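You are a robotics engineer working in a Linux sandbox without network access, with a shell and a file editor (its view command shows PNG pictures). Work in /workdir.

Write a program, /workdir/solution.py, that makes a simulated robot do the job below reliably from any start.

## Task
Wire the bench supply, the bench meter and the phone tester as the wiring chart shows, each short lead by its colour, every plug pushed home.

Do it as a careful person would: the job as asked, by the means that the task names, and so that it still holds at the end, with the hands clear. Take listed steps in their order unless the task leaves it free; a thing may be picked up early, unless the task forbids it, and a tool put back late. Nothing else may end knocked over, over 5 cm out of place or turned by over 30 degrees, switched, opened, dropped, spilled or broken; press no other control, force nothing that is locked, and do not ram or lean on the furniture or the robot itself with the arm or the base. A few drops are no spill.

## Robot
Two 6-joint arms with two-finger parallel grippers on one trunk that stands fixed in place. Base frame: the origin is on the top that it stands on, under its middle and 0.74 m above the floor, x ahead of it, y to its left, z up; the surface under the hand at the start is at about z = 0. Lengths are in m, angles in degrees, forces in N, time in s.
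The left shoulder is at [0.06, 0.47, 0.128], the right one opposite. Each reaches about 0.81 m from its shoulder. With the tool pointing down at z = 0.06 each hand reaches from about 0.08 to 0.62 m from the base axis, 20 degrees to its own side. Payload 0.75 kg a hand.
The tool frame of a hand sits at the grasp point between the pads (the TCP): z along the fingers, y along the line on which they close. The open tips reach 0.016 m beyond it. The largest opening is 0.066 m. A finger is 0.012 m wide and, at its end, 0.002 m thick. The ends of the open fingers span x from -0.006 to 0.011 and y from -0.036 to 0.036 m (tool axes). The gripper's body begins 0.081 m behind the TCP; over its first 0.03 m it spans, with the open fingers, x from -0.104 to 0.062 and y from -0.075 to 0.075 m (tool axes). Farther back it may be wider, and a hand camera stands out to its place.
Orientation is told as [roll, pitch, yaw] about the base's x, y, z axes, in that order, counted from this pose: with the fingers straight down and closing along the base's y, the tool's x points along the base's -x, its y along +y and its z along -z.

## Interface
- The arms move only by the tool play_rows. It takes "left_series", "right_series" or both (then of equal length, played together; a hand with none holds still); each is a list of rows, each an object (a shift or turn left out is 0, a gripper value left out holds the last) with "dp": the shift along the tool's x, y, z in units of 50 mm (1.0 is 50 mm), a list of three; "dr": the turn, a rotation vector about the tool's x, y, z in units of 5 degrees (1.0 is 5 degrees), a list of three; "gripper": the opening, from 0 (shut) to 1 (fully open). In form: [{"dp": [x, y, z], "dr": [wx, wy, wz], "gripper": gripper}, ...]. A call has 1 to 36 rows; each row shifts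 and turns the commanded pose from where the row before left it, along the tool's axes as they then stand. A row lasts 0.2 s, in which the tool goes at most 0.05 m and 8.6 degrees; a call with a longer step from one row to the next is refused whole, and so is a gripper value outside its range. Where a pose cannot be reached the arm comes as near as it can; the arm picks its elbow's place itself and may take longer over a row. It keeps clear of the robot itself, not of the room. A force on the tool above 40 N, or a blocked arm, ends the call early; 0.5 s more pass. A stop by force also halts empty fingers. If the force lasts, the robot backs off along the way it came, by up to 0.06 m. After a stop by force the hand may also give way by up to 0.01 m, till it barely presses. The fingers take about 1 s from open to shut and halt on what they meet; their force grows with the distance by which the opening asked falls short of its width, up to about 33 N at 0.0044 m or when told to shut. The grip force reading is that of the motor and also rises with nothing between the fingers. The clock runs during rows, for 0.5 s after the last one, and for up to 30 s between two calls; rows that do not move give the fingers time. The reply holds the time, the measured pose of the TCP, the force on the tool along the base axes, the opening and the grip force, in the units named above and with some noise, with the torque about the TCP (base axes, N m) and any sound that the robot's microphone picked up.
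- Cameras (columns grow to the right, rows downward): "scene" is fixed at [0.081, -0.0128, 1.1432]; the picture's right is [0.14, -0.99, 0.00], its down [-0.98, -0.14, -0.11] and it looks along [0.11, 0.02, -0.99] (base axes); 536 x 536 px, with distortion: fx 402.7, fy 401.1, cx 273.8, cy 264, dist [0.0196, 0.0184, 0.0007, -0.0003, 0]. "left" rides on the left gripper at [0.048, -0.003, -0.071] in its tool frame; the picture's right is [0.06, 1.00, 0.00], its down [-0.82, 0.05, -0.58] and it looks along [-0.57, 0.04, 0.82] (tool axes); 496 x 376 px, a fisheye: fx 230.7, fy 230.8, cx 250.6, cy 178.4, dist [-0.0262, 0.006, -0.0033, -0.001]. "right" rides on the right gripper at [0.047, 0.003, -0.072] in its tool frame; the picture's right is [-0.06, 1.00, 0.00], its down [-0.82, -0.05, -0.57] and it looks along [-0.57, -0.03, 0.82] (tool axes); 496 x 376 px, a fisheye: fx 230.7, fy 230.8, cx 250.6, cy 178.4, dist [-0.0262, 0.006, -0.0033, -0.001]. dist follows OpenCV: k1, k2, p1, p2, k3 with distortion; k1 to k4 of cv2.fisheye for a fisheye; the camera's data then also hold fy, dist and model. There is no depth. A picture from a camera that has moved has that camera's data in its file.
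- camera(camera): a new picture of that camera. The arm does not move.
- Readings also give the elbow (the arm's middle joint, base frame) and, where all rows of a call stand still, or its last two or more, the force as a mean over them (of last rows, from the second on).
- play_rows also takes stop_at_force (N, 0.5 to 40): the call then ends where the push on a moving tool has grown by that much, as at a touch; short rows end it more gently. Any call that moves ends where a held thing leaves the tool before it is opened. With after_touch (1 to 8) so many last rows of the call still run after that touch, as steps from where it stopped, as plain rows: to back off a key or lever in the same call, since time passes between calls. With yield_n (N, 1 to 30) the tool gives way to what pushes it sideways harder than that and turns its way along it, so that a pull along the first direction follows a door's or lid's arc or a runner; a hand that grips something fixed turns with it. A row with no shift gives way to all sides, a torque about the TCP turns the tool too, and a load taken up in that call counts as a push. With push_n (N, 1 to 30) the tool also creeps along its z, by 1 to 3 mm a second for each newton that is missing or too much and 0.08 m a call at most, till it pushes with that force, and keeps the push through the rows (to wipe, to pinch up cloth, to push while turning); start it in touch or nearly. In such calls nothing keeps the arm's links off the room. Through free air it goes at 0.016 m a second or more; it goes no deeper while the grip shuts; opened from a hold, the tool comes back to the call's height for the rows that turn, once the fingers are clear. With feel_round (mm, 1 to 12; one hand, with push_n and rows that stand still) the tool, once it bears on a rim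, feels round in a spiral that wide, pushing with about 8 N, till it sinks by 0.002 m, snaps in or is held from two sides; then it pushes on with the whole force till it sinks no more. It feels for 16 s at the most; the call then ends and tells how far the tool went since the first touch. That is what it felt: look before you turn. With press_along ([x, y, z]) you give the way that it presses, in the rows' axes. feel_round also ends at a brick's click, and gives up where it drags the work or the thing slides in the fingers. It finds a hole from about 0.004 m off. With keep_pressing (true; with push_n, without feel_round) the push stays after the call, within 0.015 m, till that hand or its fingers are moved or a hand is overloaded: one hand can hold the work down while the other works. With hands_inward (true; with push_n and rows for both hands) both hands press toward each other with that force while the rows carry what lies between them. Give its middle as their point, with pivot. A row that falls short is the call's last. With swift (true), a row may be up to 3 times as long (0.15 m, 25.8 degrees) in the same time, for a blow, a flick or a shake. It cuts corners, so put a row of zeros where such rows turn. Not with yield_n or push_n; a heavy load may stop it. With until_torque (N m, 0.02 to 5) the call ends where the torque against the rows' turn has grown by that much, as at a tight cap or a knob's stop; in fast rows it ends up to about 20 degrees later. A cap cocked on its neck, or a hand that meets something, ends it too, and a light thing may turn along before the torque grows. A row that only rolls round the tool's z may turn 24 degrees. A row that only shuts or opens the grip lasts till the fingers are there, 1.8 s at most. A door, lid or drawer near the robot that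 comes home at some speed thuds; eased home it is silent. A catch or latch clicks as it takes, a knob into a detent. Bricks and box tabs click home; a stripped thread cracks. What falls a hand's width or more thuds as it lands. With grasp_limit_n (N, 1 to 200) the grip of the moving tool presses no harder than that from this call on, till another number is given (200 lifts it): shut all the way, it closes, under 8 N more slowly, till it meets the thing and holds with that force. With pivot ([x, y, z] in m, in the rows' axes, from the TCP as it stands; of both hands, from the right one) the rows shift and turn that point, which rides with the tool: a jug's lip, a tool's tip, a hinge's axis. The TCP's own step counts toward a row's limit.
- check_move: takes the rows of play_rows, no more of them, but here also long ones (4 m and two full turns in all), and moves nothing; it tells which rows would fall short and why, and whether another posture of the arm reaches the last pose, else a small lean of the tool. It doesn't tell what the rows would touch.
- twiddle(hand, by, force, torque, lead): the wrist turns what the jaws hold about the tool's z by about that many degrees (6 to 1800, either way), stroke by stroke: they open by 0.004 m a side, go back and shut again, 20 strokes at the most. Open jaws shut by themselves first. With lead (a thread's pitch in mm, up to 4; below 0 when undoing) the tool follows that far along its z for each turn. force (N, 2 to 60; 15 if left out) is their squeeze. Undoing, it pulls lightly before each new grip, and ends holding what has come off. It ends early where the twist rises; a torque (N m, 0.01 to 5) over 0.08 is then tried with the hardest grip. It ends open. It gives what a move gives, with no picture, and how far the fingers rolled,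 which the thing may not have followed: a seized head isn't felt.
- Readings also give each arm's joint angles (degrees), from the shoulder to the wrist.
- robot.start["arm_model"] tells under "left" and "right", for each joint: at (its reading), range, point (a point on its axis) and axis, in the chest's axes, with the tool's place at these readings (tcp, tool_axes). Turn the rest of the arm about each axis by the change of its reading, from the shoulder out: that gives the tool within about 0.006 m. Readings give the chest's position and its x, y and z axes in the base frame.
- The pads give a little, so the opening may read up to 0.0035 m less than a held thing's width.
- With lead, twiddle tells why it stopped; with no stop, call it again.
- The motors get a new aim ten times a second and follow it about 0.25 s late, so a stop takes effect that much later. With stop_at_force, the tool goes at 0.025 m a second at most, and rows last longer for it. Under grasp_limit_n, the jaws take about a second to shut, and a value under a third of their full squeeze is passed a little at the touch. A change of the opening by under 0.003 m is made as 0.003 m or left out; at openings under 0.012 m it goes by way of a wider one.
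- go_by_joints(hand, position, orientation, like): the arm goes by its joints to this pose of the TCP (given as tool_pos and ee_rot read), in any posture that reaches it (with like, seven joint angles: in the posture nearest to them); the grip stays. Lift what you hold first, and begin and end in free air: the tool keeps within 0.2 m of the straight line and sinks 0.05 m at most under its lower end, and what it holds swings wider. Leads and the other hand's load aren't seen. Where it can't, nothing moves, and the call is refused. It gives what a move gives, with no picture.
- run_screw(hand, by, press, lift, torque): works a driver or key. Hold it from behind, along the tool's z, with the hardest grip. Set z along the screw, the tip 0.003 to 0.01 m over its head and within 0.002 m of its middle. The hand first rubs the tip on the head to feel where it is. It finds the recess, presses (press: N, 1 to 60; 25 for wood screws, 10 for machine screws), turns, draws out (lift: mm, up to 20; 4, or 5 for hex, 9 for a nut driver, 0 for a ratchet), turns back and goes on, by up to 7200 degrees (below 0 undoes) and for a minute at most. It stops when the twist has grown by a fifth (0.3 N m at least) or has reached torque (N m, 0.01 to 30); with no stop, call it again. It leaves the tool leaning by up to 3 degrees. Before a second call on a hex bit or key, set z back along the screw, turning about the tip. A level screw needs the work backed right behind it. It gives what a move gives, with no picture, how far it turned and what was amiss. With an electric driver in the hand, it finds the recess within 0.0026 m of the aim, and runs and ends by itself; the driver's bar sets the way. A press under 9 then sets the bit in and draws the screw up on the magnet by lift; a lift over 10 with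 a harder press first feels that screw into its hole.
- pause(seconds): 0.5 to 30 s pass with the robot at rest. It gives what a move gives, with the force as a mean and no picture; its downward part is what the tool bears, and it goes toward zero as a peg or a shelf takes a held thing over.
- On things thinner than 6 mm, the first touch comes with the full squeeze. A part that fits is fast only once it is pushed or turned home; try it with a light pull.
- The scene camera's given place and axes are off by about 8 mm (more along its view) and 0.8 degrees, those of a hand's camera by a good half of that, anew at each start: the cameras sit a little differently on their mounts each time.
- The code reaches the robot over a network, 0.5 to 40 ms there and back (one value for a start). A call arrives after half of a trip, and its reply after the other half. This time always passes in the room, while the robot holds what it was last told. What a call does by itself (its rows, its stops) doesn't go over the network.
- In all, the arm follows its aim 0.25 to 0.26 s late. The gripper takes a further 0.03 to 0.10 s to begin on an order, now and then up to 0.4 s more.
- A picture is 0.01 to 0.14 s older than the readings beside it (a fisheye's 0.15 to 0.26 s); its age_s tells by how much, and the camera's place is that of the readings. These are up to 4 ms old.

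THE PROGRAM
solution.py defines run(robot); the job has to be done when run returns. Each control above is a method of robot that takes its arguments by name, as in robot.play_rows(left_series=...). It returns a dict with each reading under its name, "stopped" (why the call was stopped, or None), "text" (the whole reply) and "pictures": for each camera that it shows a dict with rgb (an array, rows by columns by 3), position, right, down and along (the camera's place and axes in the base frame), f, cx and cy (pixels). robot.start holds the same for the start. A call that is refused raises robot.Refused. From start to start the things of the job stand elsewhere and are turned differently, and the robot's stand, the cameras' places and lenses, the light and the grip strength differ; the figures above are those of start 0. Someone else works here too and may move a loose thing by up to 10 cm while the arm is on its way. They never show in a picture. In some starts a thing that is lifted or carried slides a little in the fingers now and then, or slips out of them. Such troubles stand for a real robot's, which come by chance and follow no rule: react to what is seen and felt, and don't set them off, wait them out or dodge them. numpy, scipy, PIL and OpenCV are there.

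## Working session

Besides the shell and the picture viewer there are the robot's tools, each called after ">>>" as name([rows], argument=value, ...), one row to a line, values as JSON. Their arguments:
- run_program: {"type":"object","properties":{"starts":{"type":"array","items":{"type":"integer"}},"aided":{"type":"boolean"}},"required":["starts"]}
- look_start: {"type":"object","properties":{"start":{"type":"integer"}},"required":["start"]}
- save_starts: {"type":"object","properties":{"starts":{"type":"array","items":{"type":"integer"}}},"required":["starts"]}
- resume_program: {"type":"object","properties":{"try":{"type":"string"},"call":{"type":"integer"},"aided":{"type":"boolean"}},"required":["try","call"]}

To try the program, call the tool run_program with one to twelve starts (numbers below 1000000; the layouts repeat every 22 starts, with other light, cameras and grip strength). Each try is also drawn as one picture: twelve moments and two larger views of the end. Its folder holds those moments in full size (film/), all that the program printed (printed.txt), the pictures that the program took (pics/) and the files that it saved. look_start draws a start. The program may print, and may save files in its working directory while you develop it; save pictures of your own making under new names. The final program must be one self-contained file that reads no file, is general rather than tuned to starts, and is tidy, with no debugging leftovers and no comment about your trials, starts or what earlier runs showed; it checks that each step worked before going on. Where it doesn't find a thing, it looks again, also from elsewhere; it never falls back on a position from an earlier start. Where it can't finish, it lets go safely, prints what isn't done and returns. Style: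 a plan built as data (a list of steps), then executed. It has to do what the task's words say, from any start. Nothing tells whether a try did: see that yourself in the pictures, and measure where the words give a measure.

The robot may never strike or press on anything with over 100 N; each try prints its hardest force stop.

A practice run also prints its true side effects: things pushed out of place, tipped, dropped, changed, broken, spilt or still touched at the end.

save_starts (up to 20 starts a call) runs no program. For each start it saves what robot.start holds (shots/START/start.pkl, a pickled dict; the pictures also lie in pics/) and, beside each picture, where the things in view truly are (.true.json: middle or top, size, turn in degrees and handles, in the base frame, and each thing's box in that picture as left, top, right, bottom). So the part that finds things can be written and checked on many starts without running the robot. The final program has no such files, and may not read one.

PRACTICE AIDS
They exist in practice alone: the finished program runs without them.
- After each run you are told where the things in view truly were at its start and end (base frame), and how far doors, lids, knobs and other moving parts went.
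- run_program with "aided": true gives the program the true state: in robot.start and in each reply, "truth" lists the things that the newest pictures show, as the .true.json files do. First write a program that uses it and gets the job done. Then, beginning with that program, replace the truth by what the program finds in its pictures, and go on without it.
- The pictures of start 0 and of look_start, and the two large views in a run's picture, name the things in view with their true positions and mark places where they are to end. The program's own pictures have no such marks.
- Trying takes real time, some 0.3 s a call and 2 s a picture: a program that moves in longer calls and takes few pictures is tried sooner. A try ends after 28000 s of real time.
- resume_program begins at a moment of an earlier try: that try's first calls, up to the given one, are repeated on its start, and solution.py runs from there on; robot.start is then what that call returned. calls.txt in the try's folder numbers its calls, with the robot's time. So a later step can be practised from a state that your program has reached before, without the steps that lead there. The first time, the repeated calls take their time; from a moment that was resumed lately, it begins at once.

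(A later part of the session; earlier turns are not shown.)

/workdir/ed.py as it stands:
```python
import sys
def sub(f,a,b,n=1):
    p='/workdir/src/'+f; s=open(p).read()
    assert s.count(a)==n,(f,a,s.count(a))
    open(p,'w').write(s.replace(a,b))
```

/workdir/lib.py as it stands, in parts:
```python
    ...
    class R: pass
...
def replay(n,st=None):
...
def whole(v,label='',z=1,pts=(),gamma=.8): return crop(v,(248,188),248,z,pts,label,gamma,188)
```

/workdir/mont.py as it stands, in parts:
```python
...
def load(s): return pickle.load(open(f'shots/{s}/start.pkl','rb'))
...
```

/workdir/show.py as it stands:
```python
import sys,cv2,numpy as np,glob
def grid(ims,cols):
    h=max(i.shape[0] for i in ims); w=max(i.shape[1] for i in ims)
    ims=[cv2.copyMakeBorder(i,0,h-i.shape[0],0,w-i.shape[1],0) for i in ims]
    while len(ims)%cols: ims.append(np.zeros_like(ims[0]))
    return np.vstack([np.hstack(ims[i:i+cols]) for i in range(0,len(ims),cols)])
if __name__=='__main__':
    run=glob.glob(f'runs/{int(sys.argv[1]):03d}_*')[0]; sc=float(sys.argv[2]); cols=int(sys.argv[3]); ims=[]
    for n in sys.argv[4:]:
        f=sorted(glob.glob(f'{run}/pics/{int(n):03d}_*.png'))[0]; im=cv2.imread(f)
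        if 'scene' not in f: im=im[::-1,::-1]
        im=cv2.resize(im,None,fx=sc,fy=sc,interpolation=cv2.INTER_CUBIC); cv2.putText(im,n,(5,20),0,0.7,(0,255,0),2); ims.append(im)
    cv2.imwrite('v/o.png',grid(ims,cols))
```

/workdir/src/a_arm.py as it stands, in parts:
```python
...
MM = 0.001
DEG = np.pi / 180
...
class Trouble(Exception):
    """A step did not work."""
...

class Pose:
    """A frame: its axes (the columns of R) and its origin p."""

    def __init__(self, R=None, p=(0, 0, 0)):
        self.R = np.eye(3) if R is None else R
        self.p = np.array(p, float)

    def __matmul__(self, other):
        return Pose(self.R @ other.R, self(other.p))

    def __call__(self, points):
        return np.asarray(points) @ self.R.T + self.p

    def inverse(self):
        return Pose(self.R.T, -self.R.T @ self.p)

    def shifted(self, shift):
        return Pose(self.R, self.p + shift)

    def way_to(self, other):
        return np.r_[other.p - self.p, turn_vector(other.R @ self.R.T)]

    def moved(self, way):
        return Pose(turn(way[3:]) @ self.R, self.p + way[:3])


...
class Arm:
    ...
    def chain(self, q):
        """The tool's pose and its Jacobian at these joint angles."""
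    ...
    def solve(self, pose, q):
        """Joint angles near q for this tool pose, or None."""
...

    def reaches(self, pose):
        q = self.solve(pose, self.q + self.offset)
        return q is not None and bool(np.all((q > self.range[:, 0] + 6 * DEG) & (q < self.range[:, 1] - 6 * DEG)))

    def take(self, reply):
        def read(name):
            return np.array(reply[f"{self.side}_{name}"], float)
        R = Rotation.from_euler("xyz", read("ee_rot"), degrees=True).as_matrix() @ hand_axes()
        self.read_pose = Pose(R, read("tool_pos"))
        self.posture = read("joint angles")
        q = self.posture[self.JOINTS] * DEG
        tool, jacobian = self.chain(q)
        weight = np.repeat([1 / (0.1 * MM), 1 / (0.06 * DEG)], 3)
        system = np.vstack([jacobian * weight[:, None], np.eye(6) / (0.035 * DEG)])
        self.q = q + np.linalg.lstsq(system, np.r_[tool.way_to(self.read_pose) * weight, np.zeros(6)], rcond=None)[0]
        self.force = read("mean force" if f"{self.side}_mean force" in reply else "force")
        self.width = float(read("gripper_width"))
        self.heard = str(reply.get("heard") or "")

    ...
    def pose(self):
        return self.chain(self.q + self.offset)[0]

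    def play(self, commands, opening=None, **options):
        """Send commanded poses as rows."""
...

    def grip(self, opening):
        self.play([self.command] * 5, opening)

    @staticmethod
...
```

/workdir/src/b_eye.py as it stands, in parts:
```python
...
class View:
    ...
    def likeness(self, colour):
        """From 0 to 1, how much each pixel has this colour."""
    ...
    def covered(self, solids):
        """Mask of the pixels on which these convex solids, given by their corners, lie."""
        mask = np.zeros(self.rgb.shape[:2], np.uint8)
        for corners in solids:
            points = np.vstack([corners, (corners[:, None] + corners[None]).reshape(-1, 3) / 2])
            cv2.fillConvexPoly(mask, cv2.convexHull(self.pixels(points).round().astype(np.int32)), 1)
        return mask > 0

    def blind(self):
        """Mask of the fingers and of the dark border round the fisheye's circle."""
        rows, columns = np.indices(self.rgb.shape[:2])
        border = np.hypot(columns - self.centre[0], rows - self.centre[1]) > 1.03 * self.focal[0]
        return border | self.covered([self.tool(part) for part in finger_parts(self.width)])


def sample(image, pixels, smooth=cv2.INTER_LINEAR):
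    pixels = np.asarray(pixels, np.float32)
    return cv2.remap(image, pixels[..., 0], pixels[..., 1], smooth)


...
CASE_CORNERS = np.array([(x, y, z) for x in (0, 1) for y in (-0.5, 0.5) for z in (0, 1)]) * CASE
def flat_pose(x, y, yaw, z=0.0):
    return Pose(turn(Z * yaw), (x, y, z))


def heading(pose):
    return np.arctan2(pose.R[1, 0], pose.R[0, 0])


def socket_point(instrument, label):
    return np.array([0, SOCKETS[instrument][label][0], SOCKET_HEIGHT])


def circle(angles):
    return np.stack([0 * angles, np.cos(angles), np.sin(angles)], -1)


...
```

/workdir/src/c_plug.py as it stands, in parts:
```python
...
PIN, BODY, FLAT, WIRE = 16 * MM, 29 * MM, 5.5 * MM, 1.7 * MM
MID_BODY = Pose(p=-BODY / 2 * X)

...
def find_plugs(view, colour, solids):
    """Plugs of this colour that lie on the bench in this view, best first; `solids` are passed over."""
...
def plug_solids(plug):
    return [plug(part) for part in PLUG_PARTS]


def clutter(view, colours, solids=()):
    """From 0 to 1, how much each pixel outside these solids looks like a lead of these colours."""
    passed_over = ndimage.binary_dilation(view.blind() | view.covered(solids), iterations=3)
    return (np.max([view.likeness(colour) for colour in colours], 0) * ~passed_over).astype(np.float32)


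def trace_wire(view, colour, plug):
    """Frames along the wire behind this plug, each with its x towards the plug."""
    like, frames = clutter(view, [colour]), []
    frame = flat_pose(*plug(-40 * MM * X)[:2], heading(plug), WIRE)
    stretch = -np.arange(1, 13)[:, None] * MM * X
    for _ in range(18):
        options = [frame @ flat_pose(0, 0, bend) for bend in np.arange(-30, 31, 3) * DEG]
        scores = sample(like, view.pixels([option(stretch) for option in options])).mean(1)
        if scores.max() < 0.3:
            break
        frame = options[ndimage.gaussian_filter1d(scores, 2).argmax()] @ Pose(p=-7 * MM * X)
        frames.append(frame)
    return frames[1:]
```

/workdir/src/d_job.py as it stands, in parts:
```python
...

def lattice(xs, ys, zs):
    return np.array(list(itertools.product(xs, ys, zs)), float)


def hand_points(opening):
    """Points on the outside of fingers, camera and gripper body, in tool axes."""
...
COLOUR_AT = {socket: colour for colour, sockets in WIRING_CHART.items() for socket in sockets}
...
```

```bash
cd /workdir && ls shots/0/pics; cat > t33.py <<'EOF'
import json,cv2,numpy as np,glob
from show import grid
COL={'red':(0,0,220),'black':(0,0,0),'blue':(220,80,0),'yellow':(0,190,220)}
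ims=[]
for st in range(22):
    T=[]
    for f in glob.glob(f'shots/{st}/pics/*scene.true.json'):
        j=json.load(open(f)); T+=j if isinstance(j,list) else j.get('things',[])
    im=np.full((215,320,3),255,np.uint8); px=lambda p:(int((0.2-p[1])*400),int((0.52-p[0])*400))
    for y in (-.035,-.17,-.305): cv2.rectangle(im,px((.516,y+.058)),px((.406,y-.058)),(150,150,150),1)
    cv2.circle(im,px((.06,-.47)),30,(150,150,150),1)
    for c in COL:
        P=[u for u in T if u['name']==c+' test plug']; key='centre' if P and 'centre' in P[0] else 'middle'
        if len(P)<2: continue
        h=[np.radians(u.get('yaw',u.get('turn'))+90) for u in P]; d=[np.array([np.cos(a),np.sin(a)]) for a in h]; p=[np.array(u[key][:2]) for u in P]
        for i in (0,1): cv2.line(im,px(p[i]+d[i]*.01),px(p[i]-d[i]*.02),COL[c],5)
        m=(p[0]+p[1])/2-d[0]*.105; r=(p[0]-p[1])/2
        cv2.polylines(im,[np.array([px(p[0])]+[px(m+r*np.cos(t)-d[0]*.056*np.sin(t)) for t in np.linspace(0,np.pi,12)]+[px(p[1])])],0,COL[c],1,cv2.LINE_AA)
    cv2.putText(im,str(st),(3,14),0,.5,(0,0,0),1); cv2.rectangle(im,(0,0),(319,214),(200,200,200),1); ims.append(im)
cv2.imwrite('v/o.png',grid(ims,4))
EOF
python3 t33.py
```

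```text
000_left.json
000_left.png
000_left.true.json
000_right.json
000_right.png
000_right.true.json
000_scene.json
000_scene.png
000_scene.true.json
```

View /workdir/v/o.png

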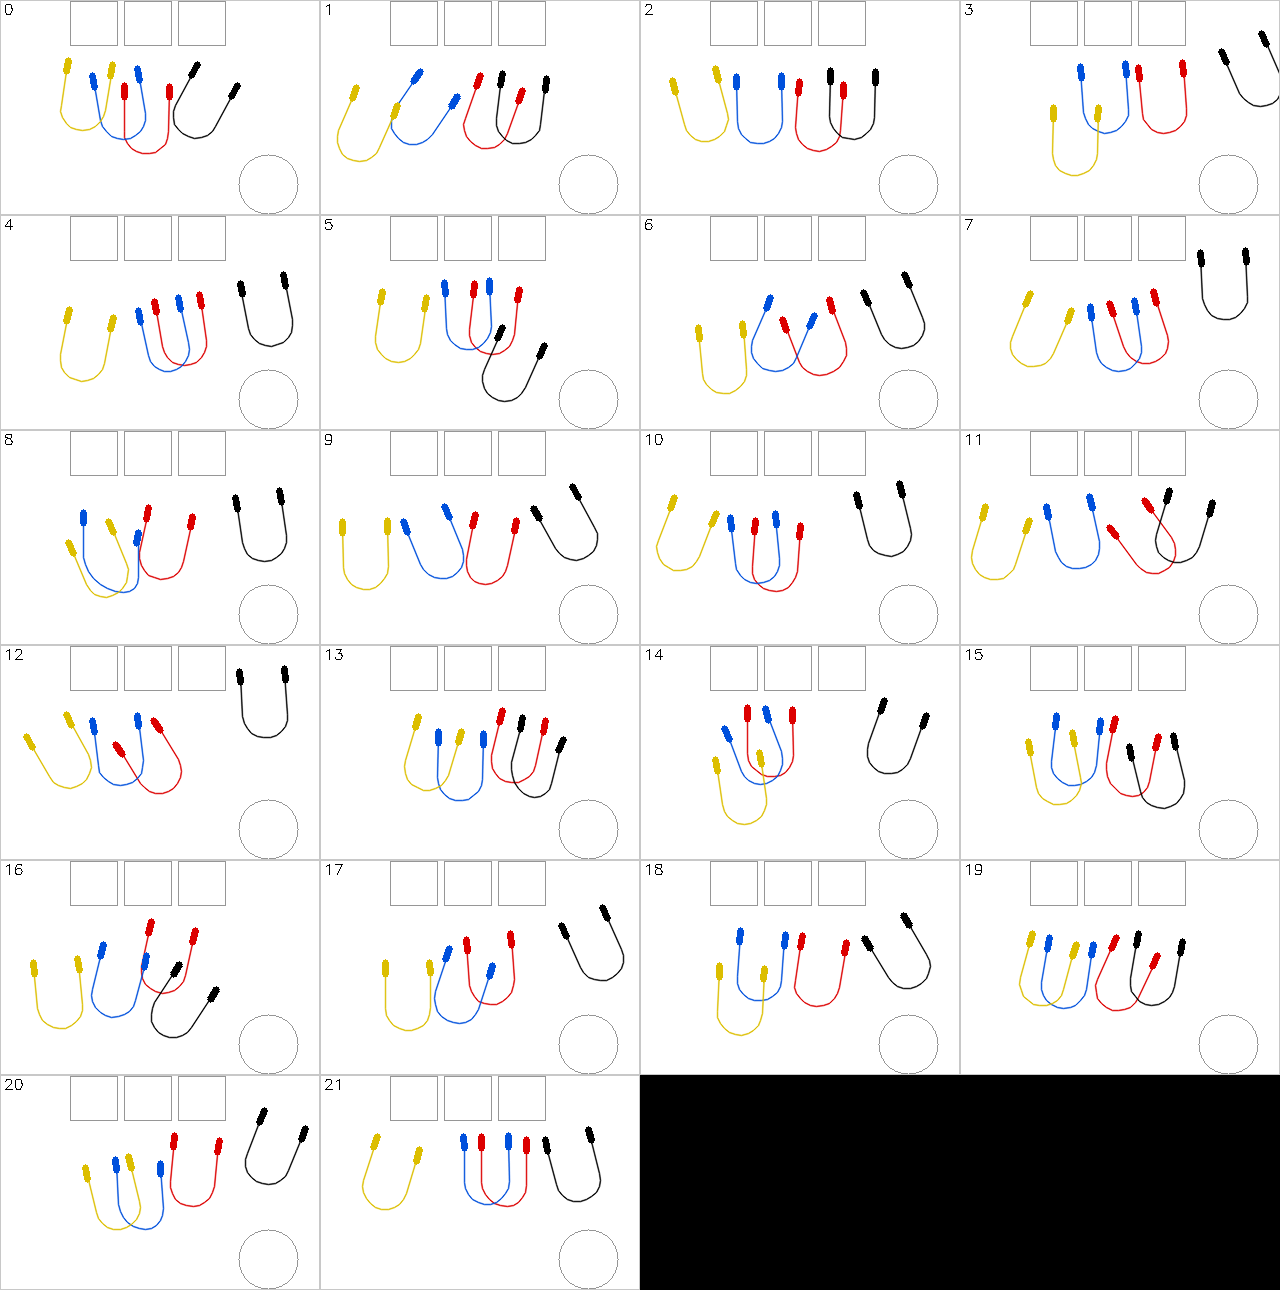

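```bash
cd /workdir && for s in 6 7 16 17; do echo "-- $s"; grep -B2 -A7 ' pull ' runs/012_start$s/out.txt | grep -v ' held \| ring \| settled \| search ' | cut -c1-135; done
```

```text
-- 6
214 examine black 2 0.91 [352.9 -442.3 6. 0.9 1. -54.3] ('err', ([-5.3, 8.2, 0.2]), 2, -1)
214 grips []
219 pull 17 [0. 3. 1. 2. 3. 4. 5. 6. 7. 8. 9. 10. 11. 14. 12. 15. 13. 16. 14. 17. 15. 18. 16. 19.]
225 grasp [0.8 0.5 0.5 0.1 0. -0.5]
226 wire width 0.0022 [-54.8 -24.6 0. 0. -0. 54.3]
241 examine black 2 1.0 [318.5 -433.4 6.6 3.6 0.1 -18.3] ('err', ([-5.4, 7.9, 0.7]), 1, -1)
241 grips [0. 1. 1. 1. 1. 1. 1. 2. 1. 2. 2. 2. 2. 2. 2. 3.]
245 grasp [-0.9 0.4 0.3 0.1 -0.2 -0.4]
-- 7
173 examine black 1 1.0 [425.1 -403.4 6.1 -0.5 0.6 3.4] ('err', ([-1.4, -2. , 0.2]), 0, -1)
173 grips []
176 pull 11 [0. 1. 2. 3. 4. 5. 6. 7. 8. 11. 9. 12. 10.]
185 grasp [-0.2 -0.3 0.2 0.1 -0.6 0.2]
186 wire width 0.002 [-86.3 4.6 0. 0. -0. -3.4]
201 examine black 2 0.99 [343.1 -394.3 5.7 1.5 0.7 11.7] ('err', ([-0.2, -1.4, -0.3]), 0, -1)
201 grips [0. 1. 1. 1. 1. 1. 1. 2. 1. 2. 2. 2. 2. 2. 2. 3.]
208 grasp [0.4 0.1 0.4 -0.1 -0. -0.1]
--
379 examine blue 2 0.85 [291.3 -120.6 5.6 1.1 0.4 35.1] ('err', ([0.7, -0.6, -0.3]), 0, 0)
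379 grips [225. 203. 221. 196. 199. 169. 200. 170. 239. 226. 225. 210. 239. 236. 218. 209.]
382 pull 17 [10. 7. 4. 4. 6. 7. 6. 7. 8. 9. 10. 11. 12. 13. 16. 19. 19. 23. 24. 27.]
391 grasp [0.7 0.8 0.2 0.7 -0.3 0.]
392 wire width 0.0018 [-68.9 11.1 0. 0. -0. -35.1]
407 examine blue 2 1.0 [237.4 -136.4 5.3 -0.3 0.8 10.6] ('err', ([1. , -1.3, -0.5]), 0, -1)
407 grips [0. 1. 1. 1. 1. 2. 1. 2. 1. 2. 2. 2. 2. 3. 3. 3.]
412 grasp [-1. 0.4 0.1 0.3 0.5 0.1]
-- 16
680 examine blue 2 0.92 [291.9 -107.3 6. -0.3 2.4 60.5] ('err', ([-7.2, 8.5, 0.4]), 2, -2)
680 grips [188. 137. 193. 143. 212. 147. 219. 153. 161. 125. 163. 130. 140. 115. 142. 119.]
683 pull 17 [216. 188. 173. 162. 140. 149. 302. 340. 121. 19. 10. 11. 14. 12. 15. 13. 16. 14. 17. 15. 18. 16. 19.]
689 grasp [-0.6 0.4 0.3 0.5 -0.3 -0.1]
690 wire width 0.0021 [-48.7 125.5 0. 0. -0. -60.6]
705 examine blue 2 0.76 [281.4 -128.9 6.8 -8.3 3.9 -13.7] ('err', ([-6.8, 8.6, 1.3]), 1, 0)
705 grips [59. 44. 60. 46. 74. 55. 75. 57. 53. 41. 54. 43. 53. 45. 53. 46.]
708 pull 13 [144. 147. 324. 327. 253. 256. 61. 65. 4. 7. 5. 8. 6. 9. 7. 10. 8. 11. 9. 12. 10. 13. 11. 14. 12. 15.]
713 grasp [0.3 -0. 0.3 0.4 -0.2 -0.1]
714 wire width 0.0015 [-11.9 14.3 0. 0. -0. 14.]
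735 examine blue 2 0.78 [268.9 -120.3 5.5 1.6 1.5 -19.2] ('err', ([-6. , 8.1, -0.1]), 2, 0)
735 grips [21. 20. 15. 13. 18. 16. 16. 13. 36. 34. 24. 22. 58. 55. 38. 35.]
745 grasp [0.2 0.2 0.9 2.1 0.8 0.6]
-- 17
241 examine black 2 0.87 [364.1 -449.5 6.3 2.1 1.1 -54.5] ('err', ([-3. , 4. , 0.6]), 0, -2)
241 grips []
246 pull 17 [3. 4. 2. 3. 4. 5. 6. 7. 8. 9. 10. 11. 12. 13. 16. 14. 17. 15. 18. 16. 19.]
259 grasp [1.5 1.1 1.1 0.1 -0.2 -0.2]
260 wire width 0.0022 [-71.2 -43.1 0. 0. -0. 54.5]
275 examine black 2 0.89 [298.7 -435.2 6.4 2.2 2.7 -28.7] ('err', ([-2.5, 2.8, 1.]), 0, -3)
275 grips [0. 1. 1. 1. 1. 1. 1. 2. 1. 2. 2. 2. 2. 2. 2. 3.]
281 grasp [0.4 -0.8 -0.5 -0.9 0.3 -0.2]
```

```bash
cd /workdir && python3 - <<'EOF'
import json
j=json.load(open('shots/17/pics/000_scene.true.json')); j=j if isinstance(j,list) else j['things']
for u in j:
    if 'yellow' in u['name']: print(u)
EOF
cat > /tmp/e3.py <<'EOF'
import sys,re; sys.path.insert(0,'/workdir')
from ed import sub
def between(f,a,b,new):
    p='/workdir/src/'+f; s=open(p).read(); i=s.index(a); j=s.index(b,i) if b else len(s)
    open(p,'w').write(s[:i]+new+s[j:])
open('/workdir/ed.py','a').write('''def between(f,a,b,new):
    p='/workdir/src/'+f; s=open(p).read(); i=s.index(a); j=s.index(b,i) if b else len(s)
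    open(p,'w').write(s[:i]+new+s[j:])
''')
# ---- arm
between('a_arm.py','    def reaches(','    def take(','''    def joints_for(self, pose):
        """Joint angles within their ranges for this pose of the tool, or None."""
        bearing = np.arctan2(*(pose.p - self.points[0])[1::-1])
        yaw = np.arctan2(-pose.R[0, 1], pose.R[1, 1])
        q = self.solve(pose, np.array([bearing, 0.3, 1.7, 0, 1.0, bearing - yaw]))
        if q is None:
            return None
        q = (q + np.pi) % (2 * np.pi) - np.pi
        return q if np.all((q > self.range[:, 0] + 8 * DEG) & (q < self.range[:, 1] - 8 * DEG)) else None

    def route(self, goal, count=3):
        """Poses along the straight line to the goal that turn the way round which the wrist's range allows."""
        start, first, last = self.pose, self.q + self.offset, self.joints_for(goal)
        if last is None:
            raise Trouble("a pose is out of reach")
        return [Pose(self.chain(first + share * (last - first))[0].R, start.p + share * (goal.p - start.p))
                for share in np.arange(1, count + 1) / count]

''')
sub('a_arm.py','''    def grip(self, opening):
        self.play([self.command] * 5, opening)
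''','''    def grip(self, opening, squeeze=200):
        self.play([self.command] * 5, opening, grasp_limit_n=squeeze)
''')
# ---- plug
sub('c_plug.py','''MID_BODY = Pose''','''COLOURS = ("red", "black", "blue", "yellow")
WIRE_LENGTH, WIRE_STEP = 0.33, 4 * MM
MID_BODY = Pose''')
between('c_plug.py','def trace_wire(',None,'''def trace_wire(view, colour, plug, count):
    """Frames along the wire behind this plug, x towards the plug, followed also where something hides it."""
    own = clutter(view, [colour])
    hidden = cv2.dilate(clutter(view, set(COLOURS) - {colour}), None)
    prices = 1.4 - np.max([1.5 * cv2.GaussianBlur(own, (0, 0), 0.6), hidden, 1.4 * view.passed_over()], 0)
    prices, bends = prices.astype(np.float32), np.arange(-24, 25, 6) * DEG
    paths = np.array([[(*plug(np.array([-38, aside, 0]) * MM)[:2], heading(plug))] for aside in range(-4, 5)])
    costs = 0.1 * np.abs(np.arange(-4, 5))
    for _ in range(count):
        x, y, yaw = paths[:, -1].T[..., None]
        yaw = yaw + bends
        ends = np.stack([x - WIRE_STEP * np.cos(yaw), y - WIRE_STEP * np.sin(yaw), yaw], -1)
        price = np.mean([sample(prices, view.pixels((share * ends + (1 - share) * paths[:, -1:]) * [1, 1, 0] + WIRE * Z))
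                         for share in (0.5, 1)], 0)
        costs, ends = np.ravel(costs[:, None] + price + 1.2 * bends ** 2), ends.reshape(-1, 3)
        order = costs.argsort()
        cells = (ends[order] / [1.5 * MM, 1.5 * MM, 12 * DEG]).round() @ [1e8, 1e4, 1]
        kept = order[np.sort(np.unique(cells, return_index=True)[1])[:400]]
        paths, costs = np.concatenate([paths[kept // len(bends)], ends[kept, None]], 1), costs[kept]
    frames = [flat_pose(*place, WIRE) for place in paths[0]]
    shown = np.flatnonzero(sample(own, view.pixels([[frame.p for frame in frames]]))[0] > 0.4)
    return frames[:shown[-1] + 1] if len(shown) > 2 else []


def pinned_length(view, colour, wire, colours):
    """The number of this wire's frames up to the last over which a lead of these colours lies."""
    if not wire or not colours:
        return 0
    pixels = view.pixels([frame(lattice(np.arange(4), [-1, 0, 1], [0]) * MM) for frame in wire])
    own, over = (sample(clutter(view, some), pixels).reshape(len(wire), 4, 3).max(2) for some in ([colour], colours))
    return max(np.flatnonzero(((own < 0.35) & (over > 0.5)).any(1)) + 1, default=0)
''')
between('c_plug.py','    passed_over = nd','\n\ndef trace_wire','''    return (np.max([view.likeness(colour) for colour in colours], 0) * ~view.passed_over(solids)).astype(np.float32)
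''')
sub('b_eye.py','''

def sample(''','''
    def passed_over(self, solids=()):
        return ndimage.binary_dilation(self.blind() | self.covered(solids), iterations=3)


def sample(''')
sub('d_job.py','''def lattice(xs, ys, zs):
    return np.array(list(itertools.product(xs, ys, zs)), float)


''','')
sub('a_arm.py','''class Pose:''','''def lattice(xs, ys, zs):
    return np.array(list(itertools.product(xs, ys, zs)), float)


class Pose:''')
EOF
python3 /tmp/e3.py; cat > t34.py <<'EOF'
from lib import *
ims=[]
for st,ks in ((17,[350]),(16,[515,568]),(12,[387,384,396]),(7,[382]),(6,[219]),(1,[])):
    L,V,T=replay(12,st)
    if st==1: ks=[k for k,l in T if 'search blue' in l][:1]
    for k in ks:
        v=V[k]; sol=[f(CASE_CORNERS) for f in v.fronts.values()]+[s for so in v.plugged for s in plug_solids(v.fronts[so[0]]@Pose(p=socket_point(*so)))]
        A,B,lab=[np.zeros(2)],[np.zeros(2)],''
        for c in COLOURS:
            pl={COLOUR_AT[s] for s in v.plugged}-{c}
            P=find_plugs(v,c,sol)
            if st==12 and c=='blue' and not P: P=[V[393].plug]
            for p in P:
                t=time.time(); w=trace_wire(v,c,p,42); n=pinned_length(v,c,w,pl); lab+=f' {c[:3]}{len(w)}/{n}'
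                A+=[v.pixels(f.p) for f in w[n:]]; B+=[v.pixels(f.p) for f in w[:n]]
        ims.append(whole(v,f'{st} {k}'+lab,.86,[A,B]))
print(time.time()-t)
cv2.imwrite('v/o.png',grid(ims,3))
EOF
python3 t34.py
```

```text
{'name': 'short yellow lead', 'centre': [0.147, -0.021, 0.003], 'corners': [[0.231, -0.076, 0.006], [0.228, 0.037, 0.006], [0.104, 0.017, 0.002], [0.095, -0.054, 0.002]], 'top_z': 0.006, 'box': [271, 297, 317, 352]}
{'name': 'yellow test plug', 'centre': [0.253, 0.037, 0.006], 'size': [0.011, 0.011, 0.053], 'yaw': -89.0, 'tilt': 90, 'foot_top_z': [0.0, 0.011], 'box': [267, 284, 272, 303]}
{'name': 'yellow test plug', 'centre': [0.255, -0.075, 0.006], 'size': [0.011, 0.011, 0.053], 'yaw': -89.0, 'tilt': 90, 'foot_top_z': [0.0, 0.011], 'box': [307, 278, 313, 297]}
0.10550427436828613
```

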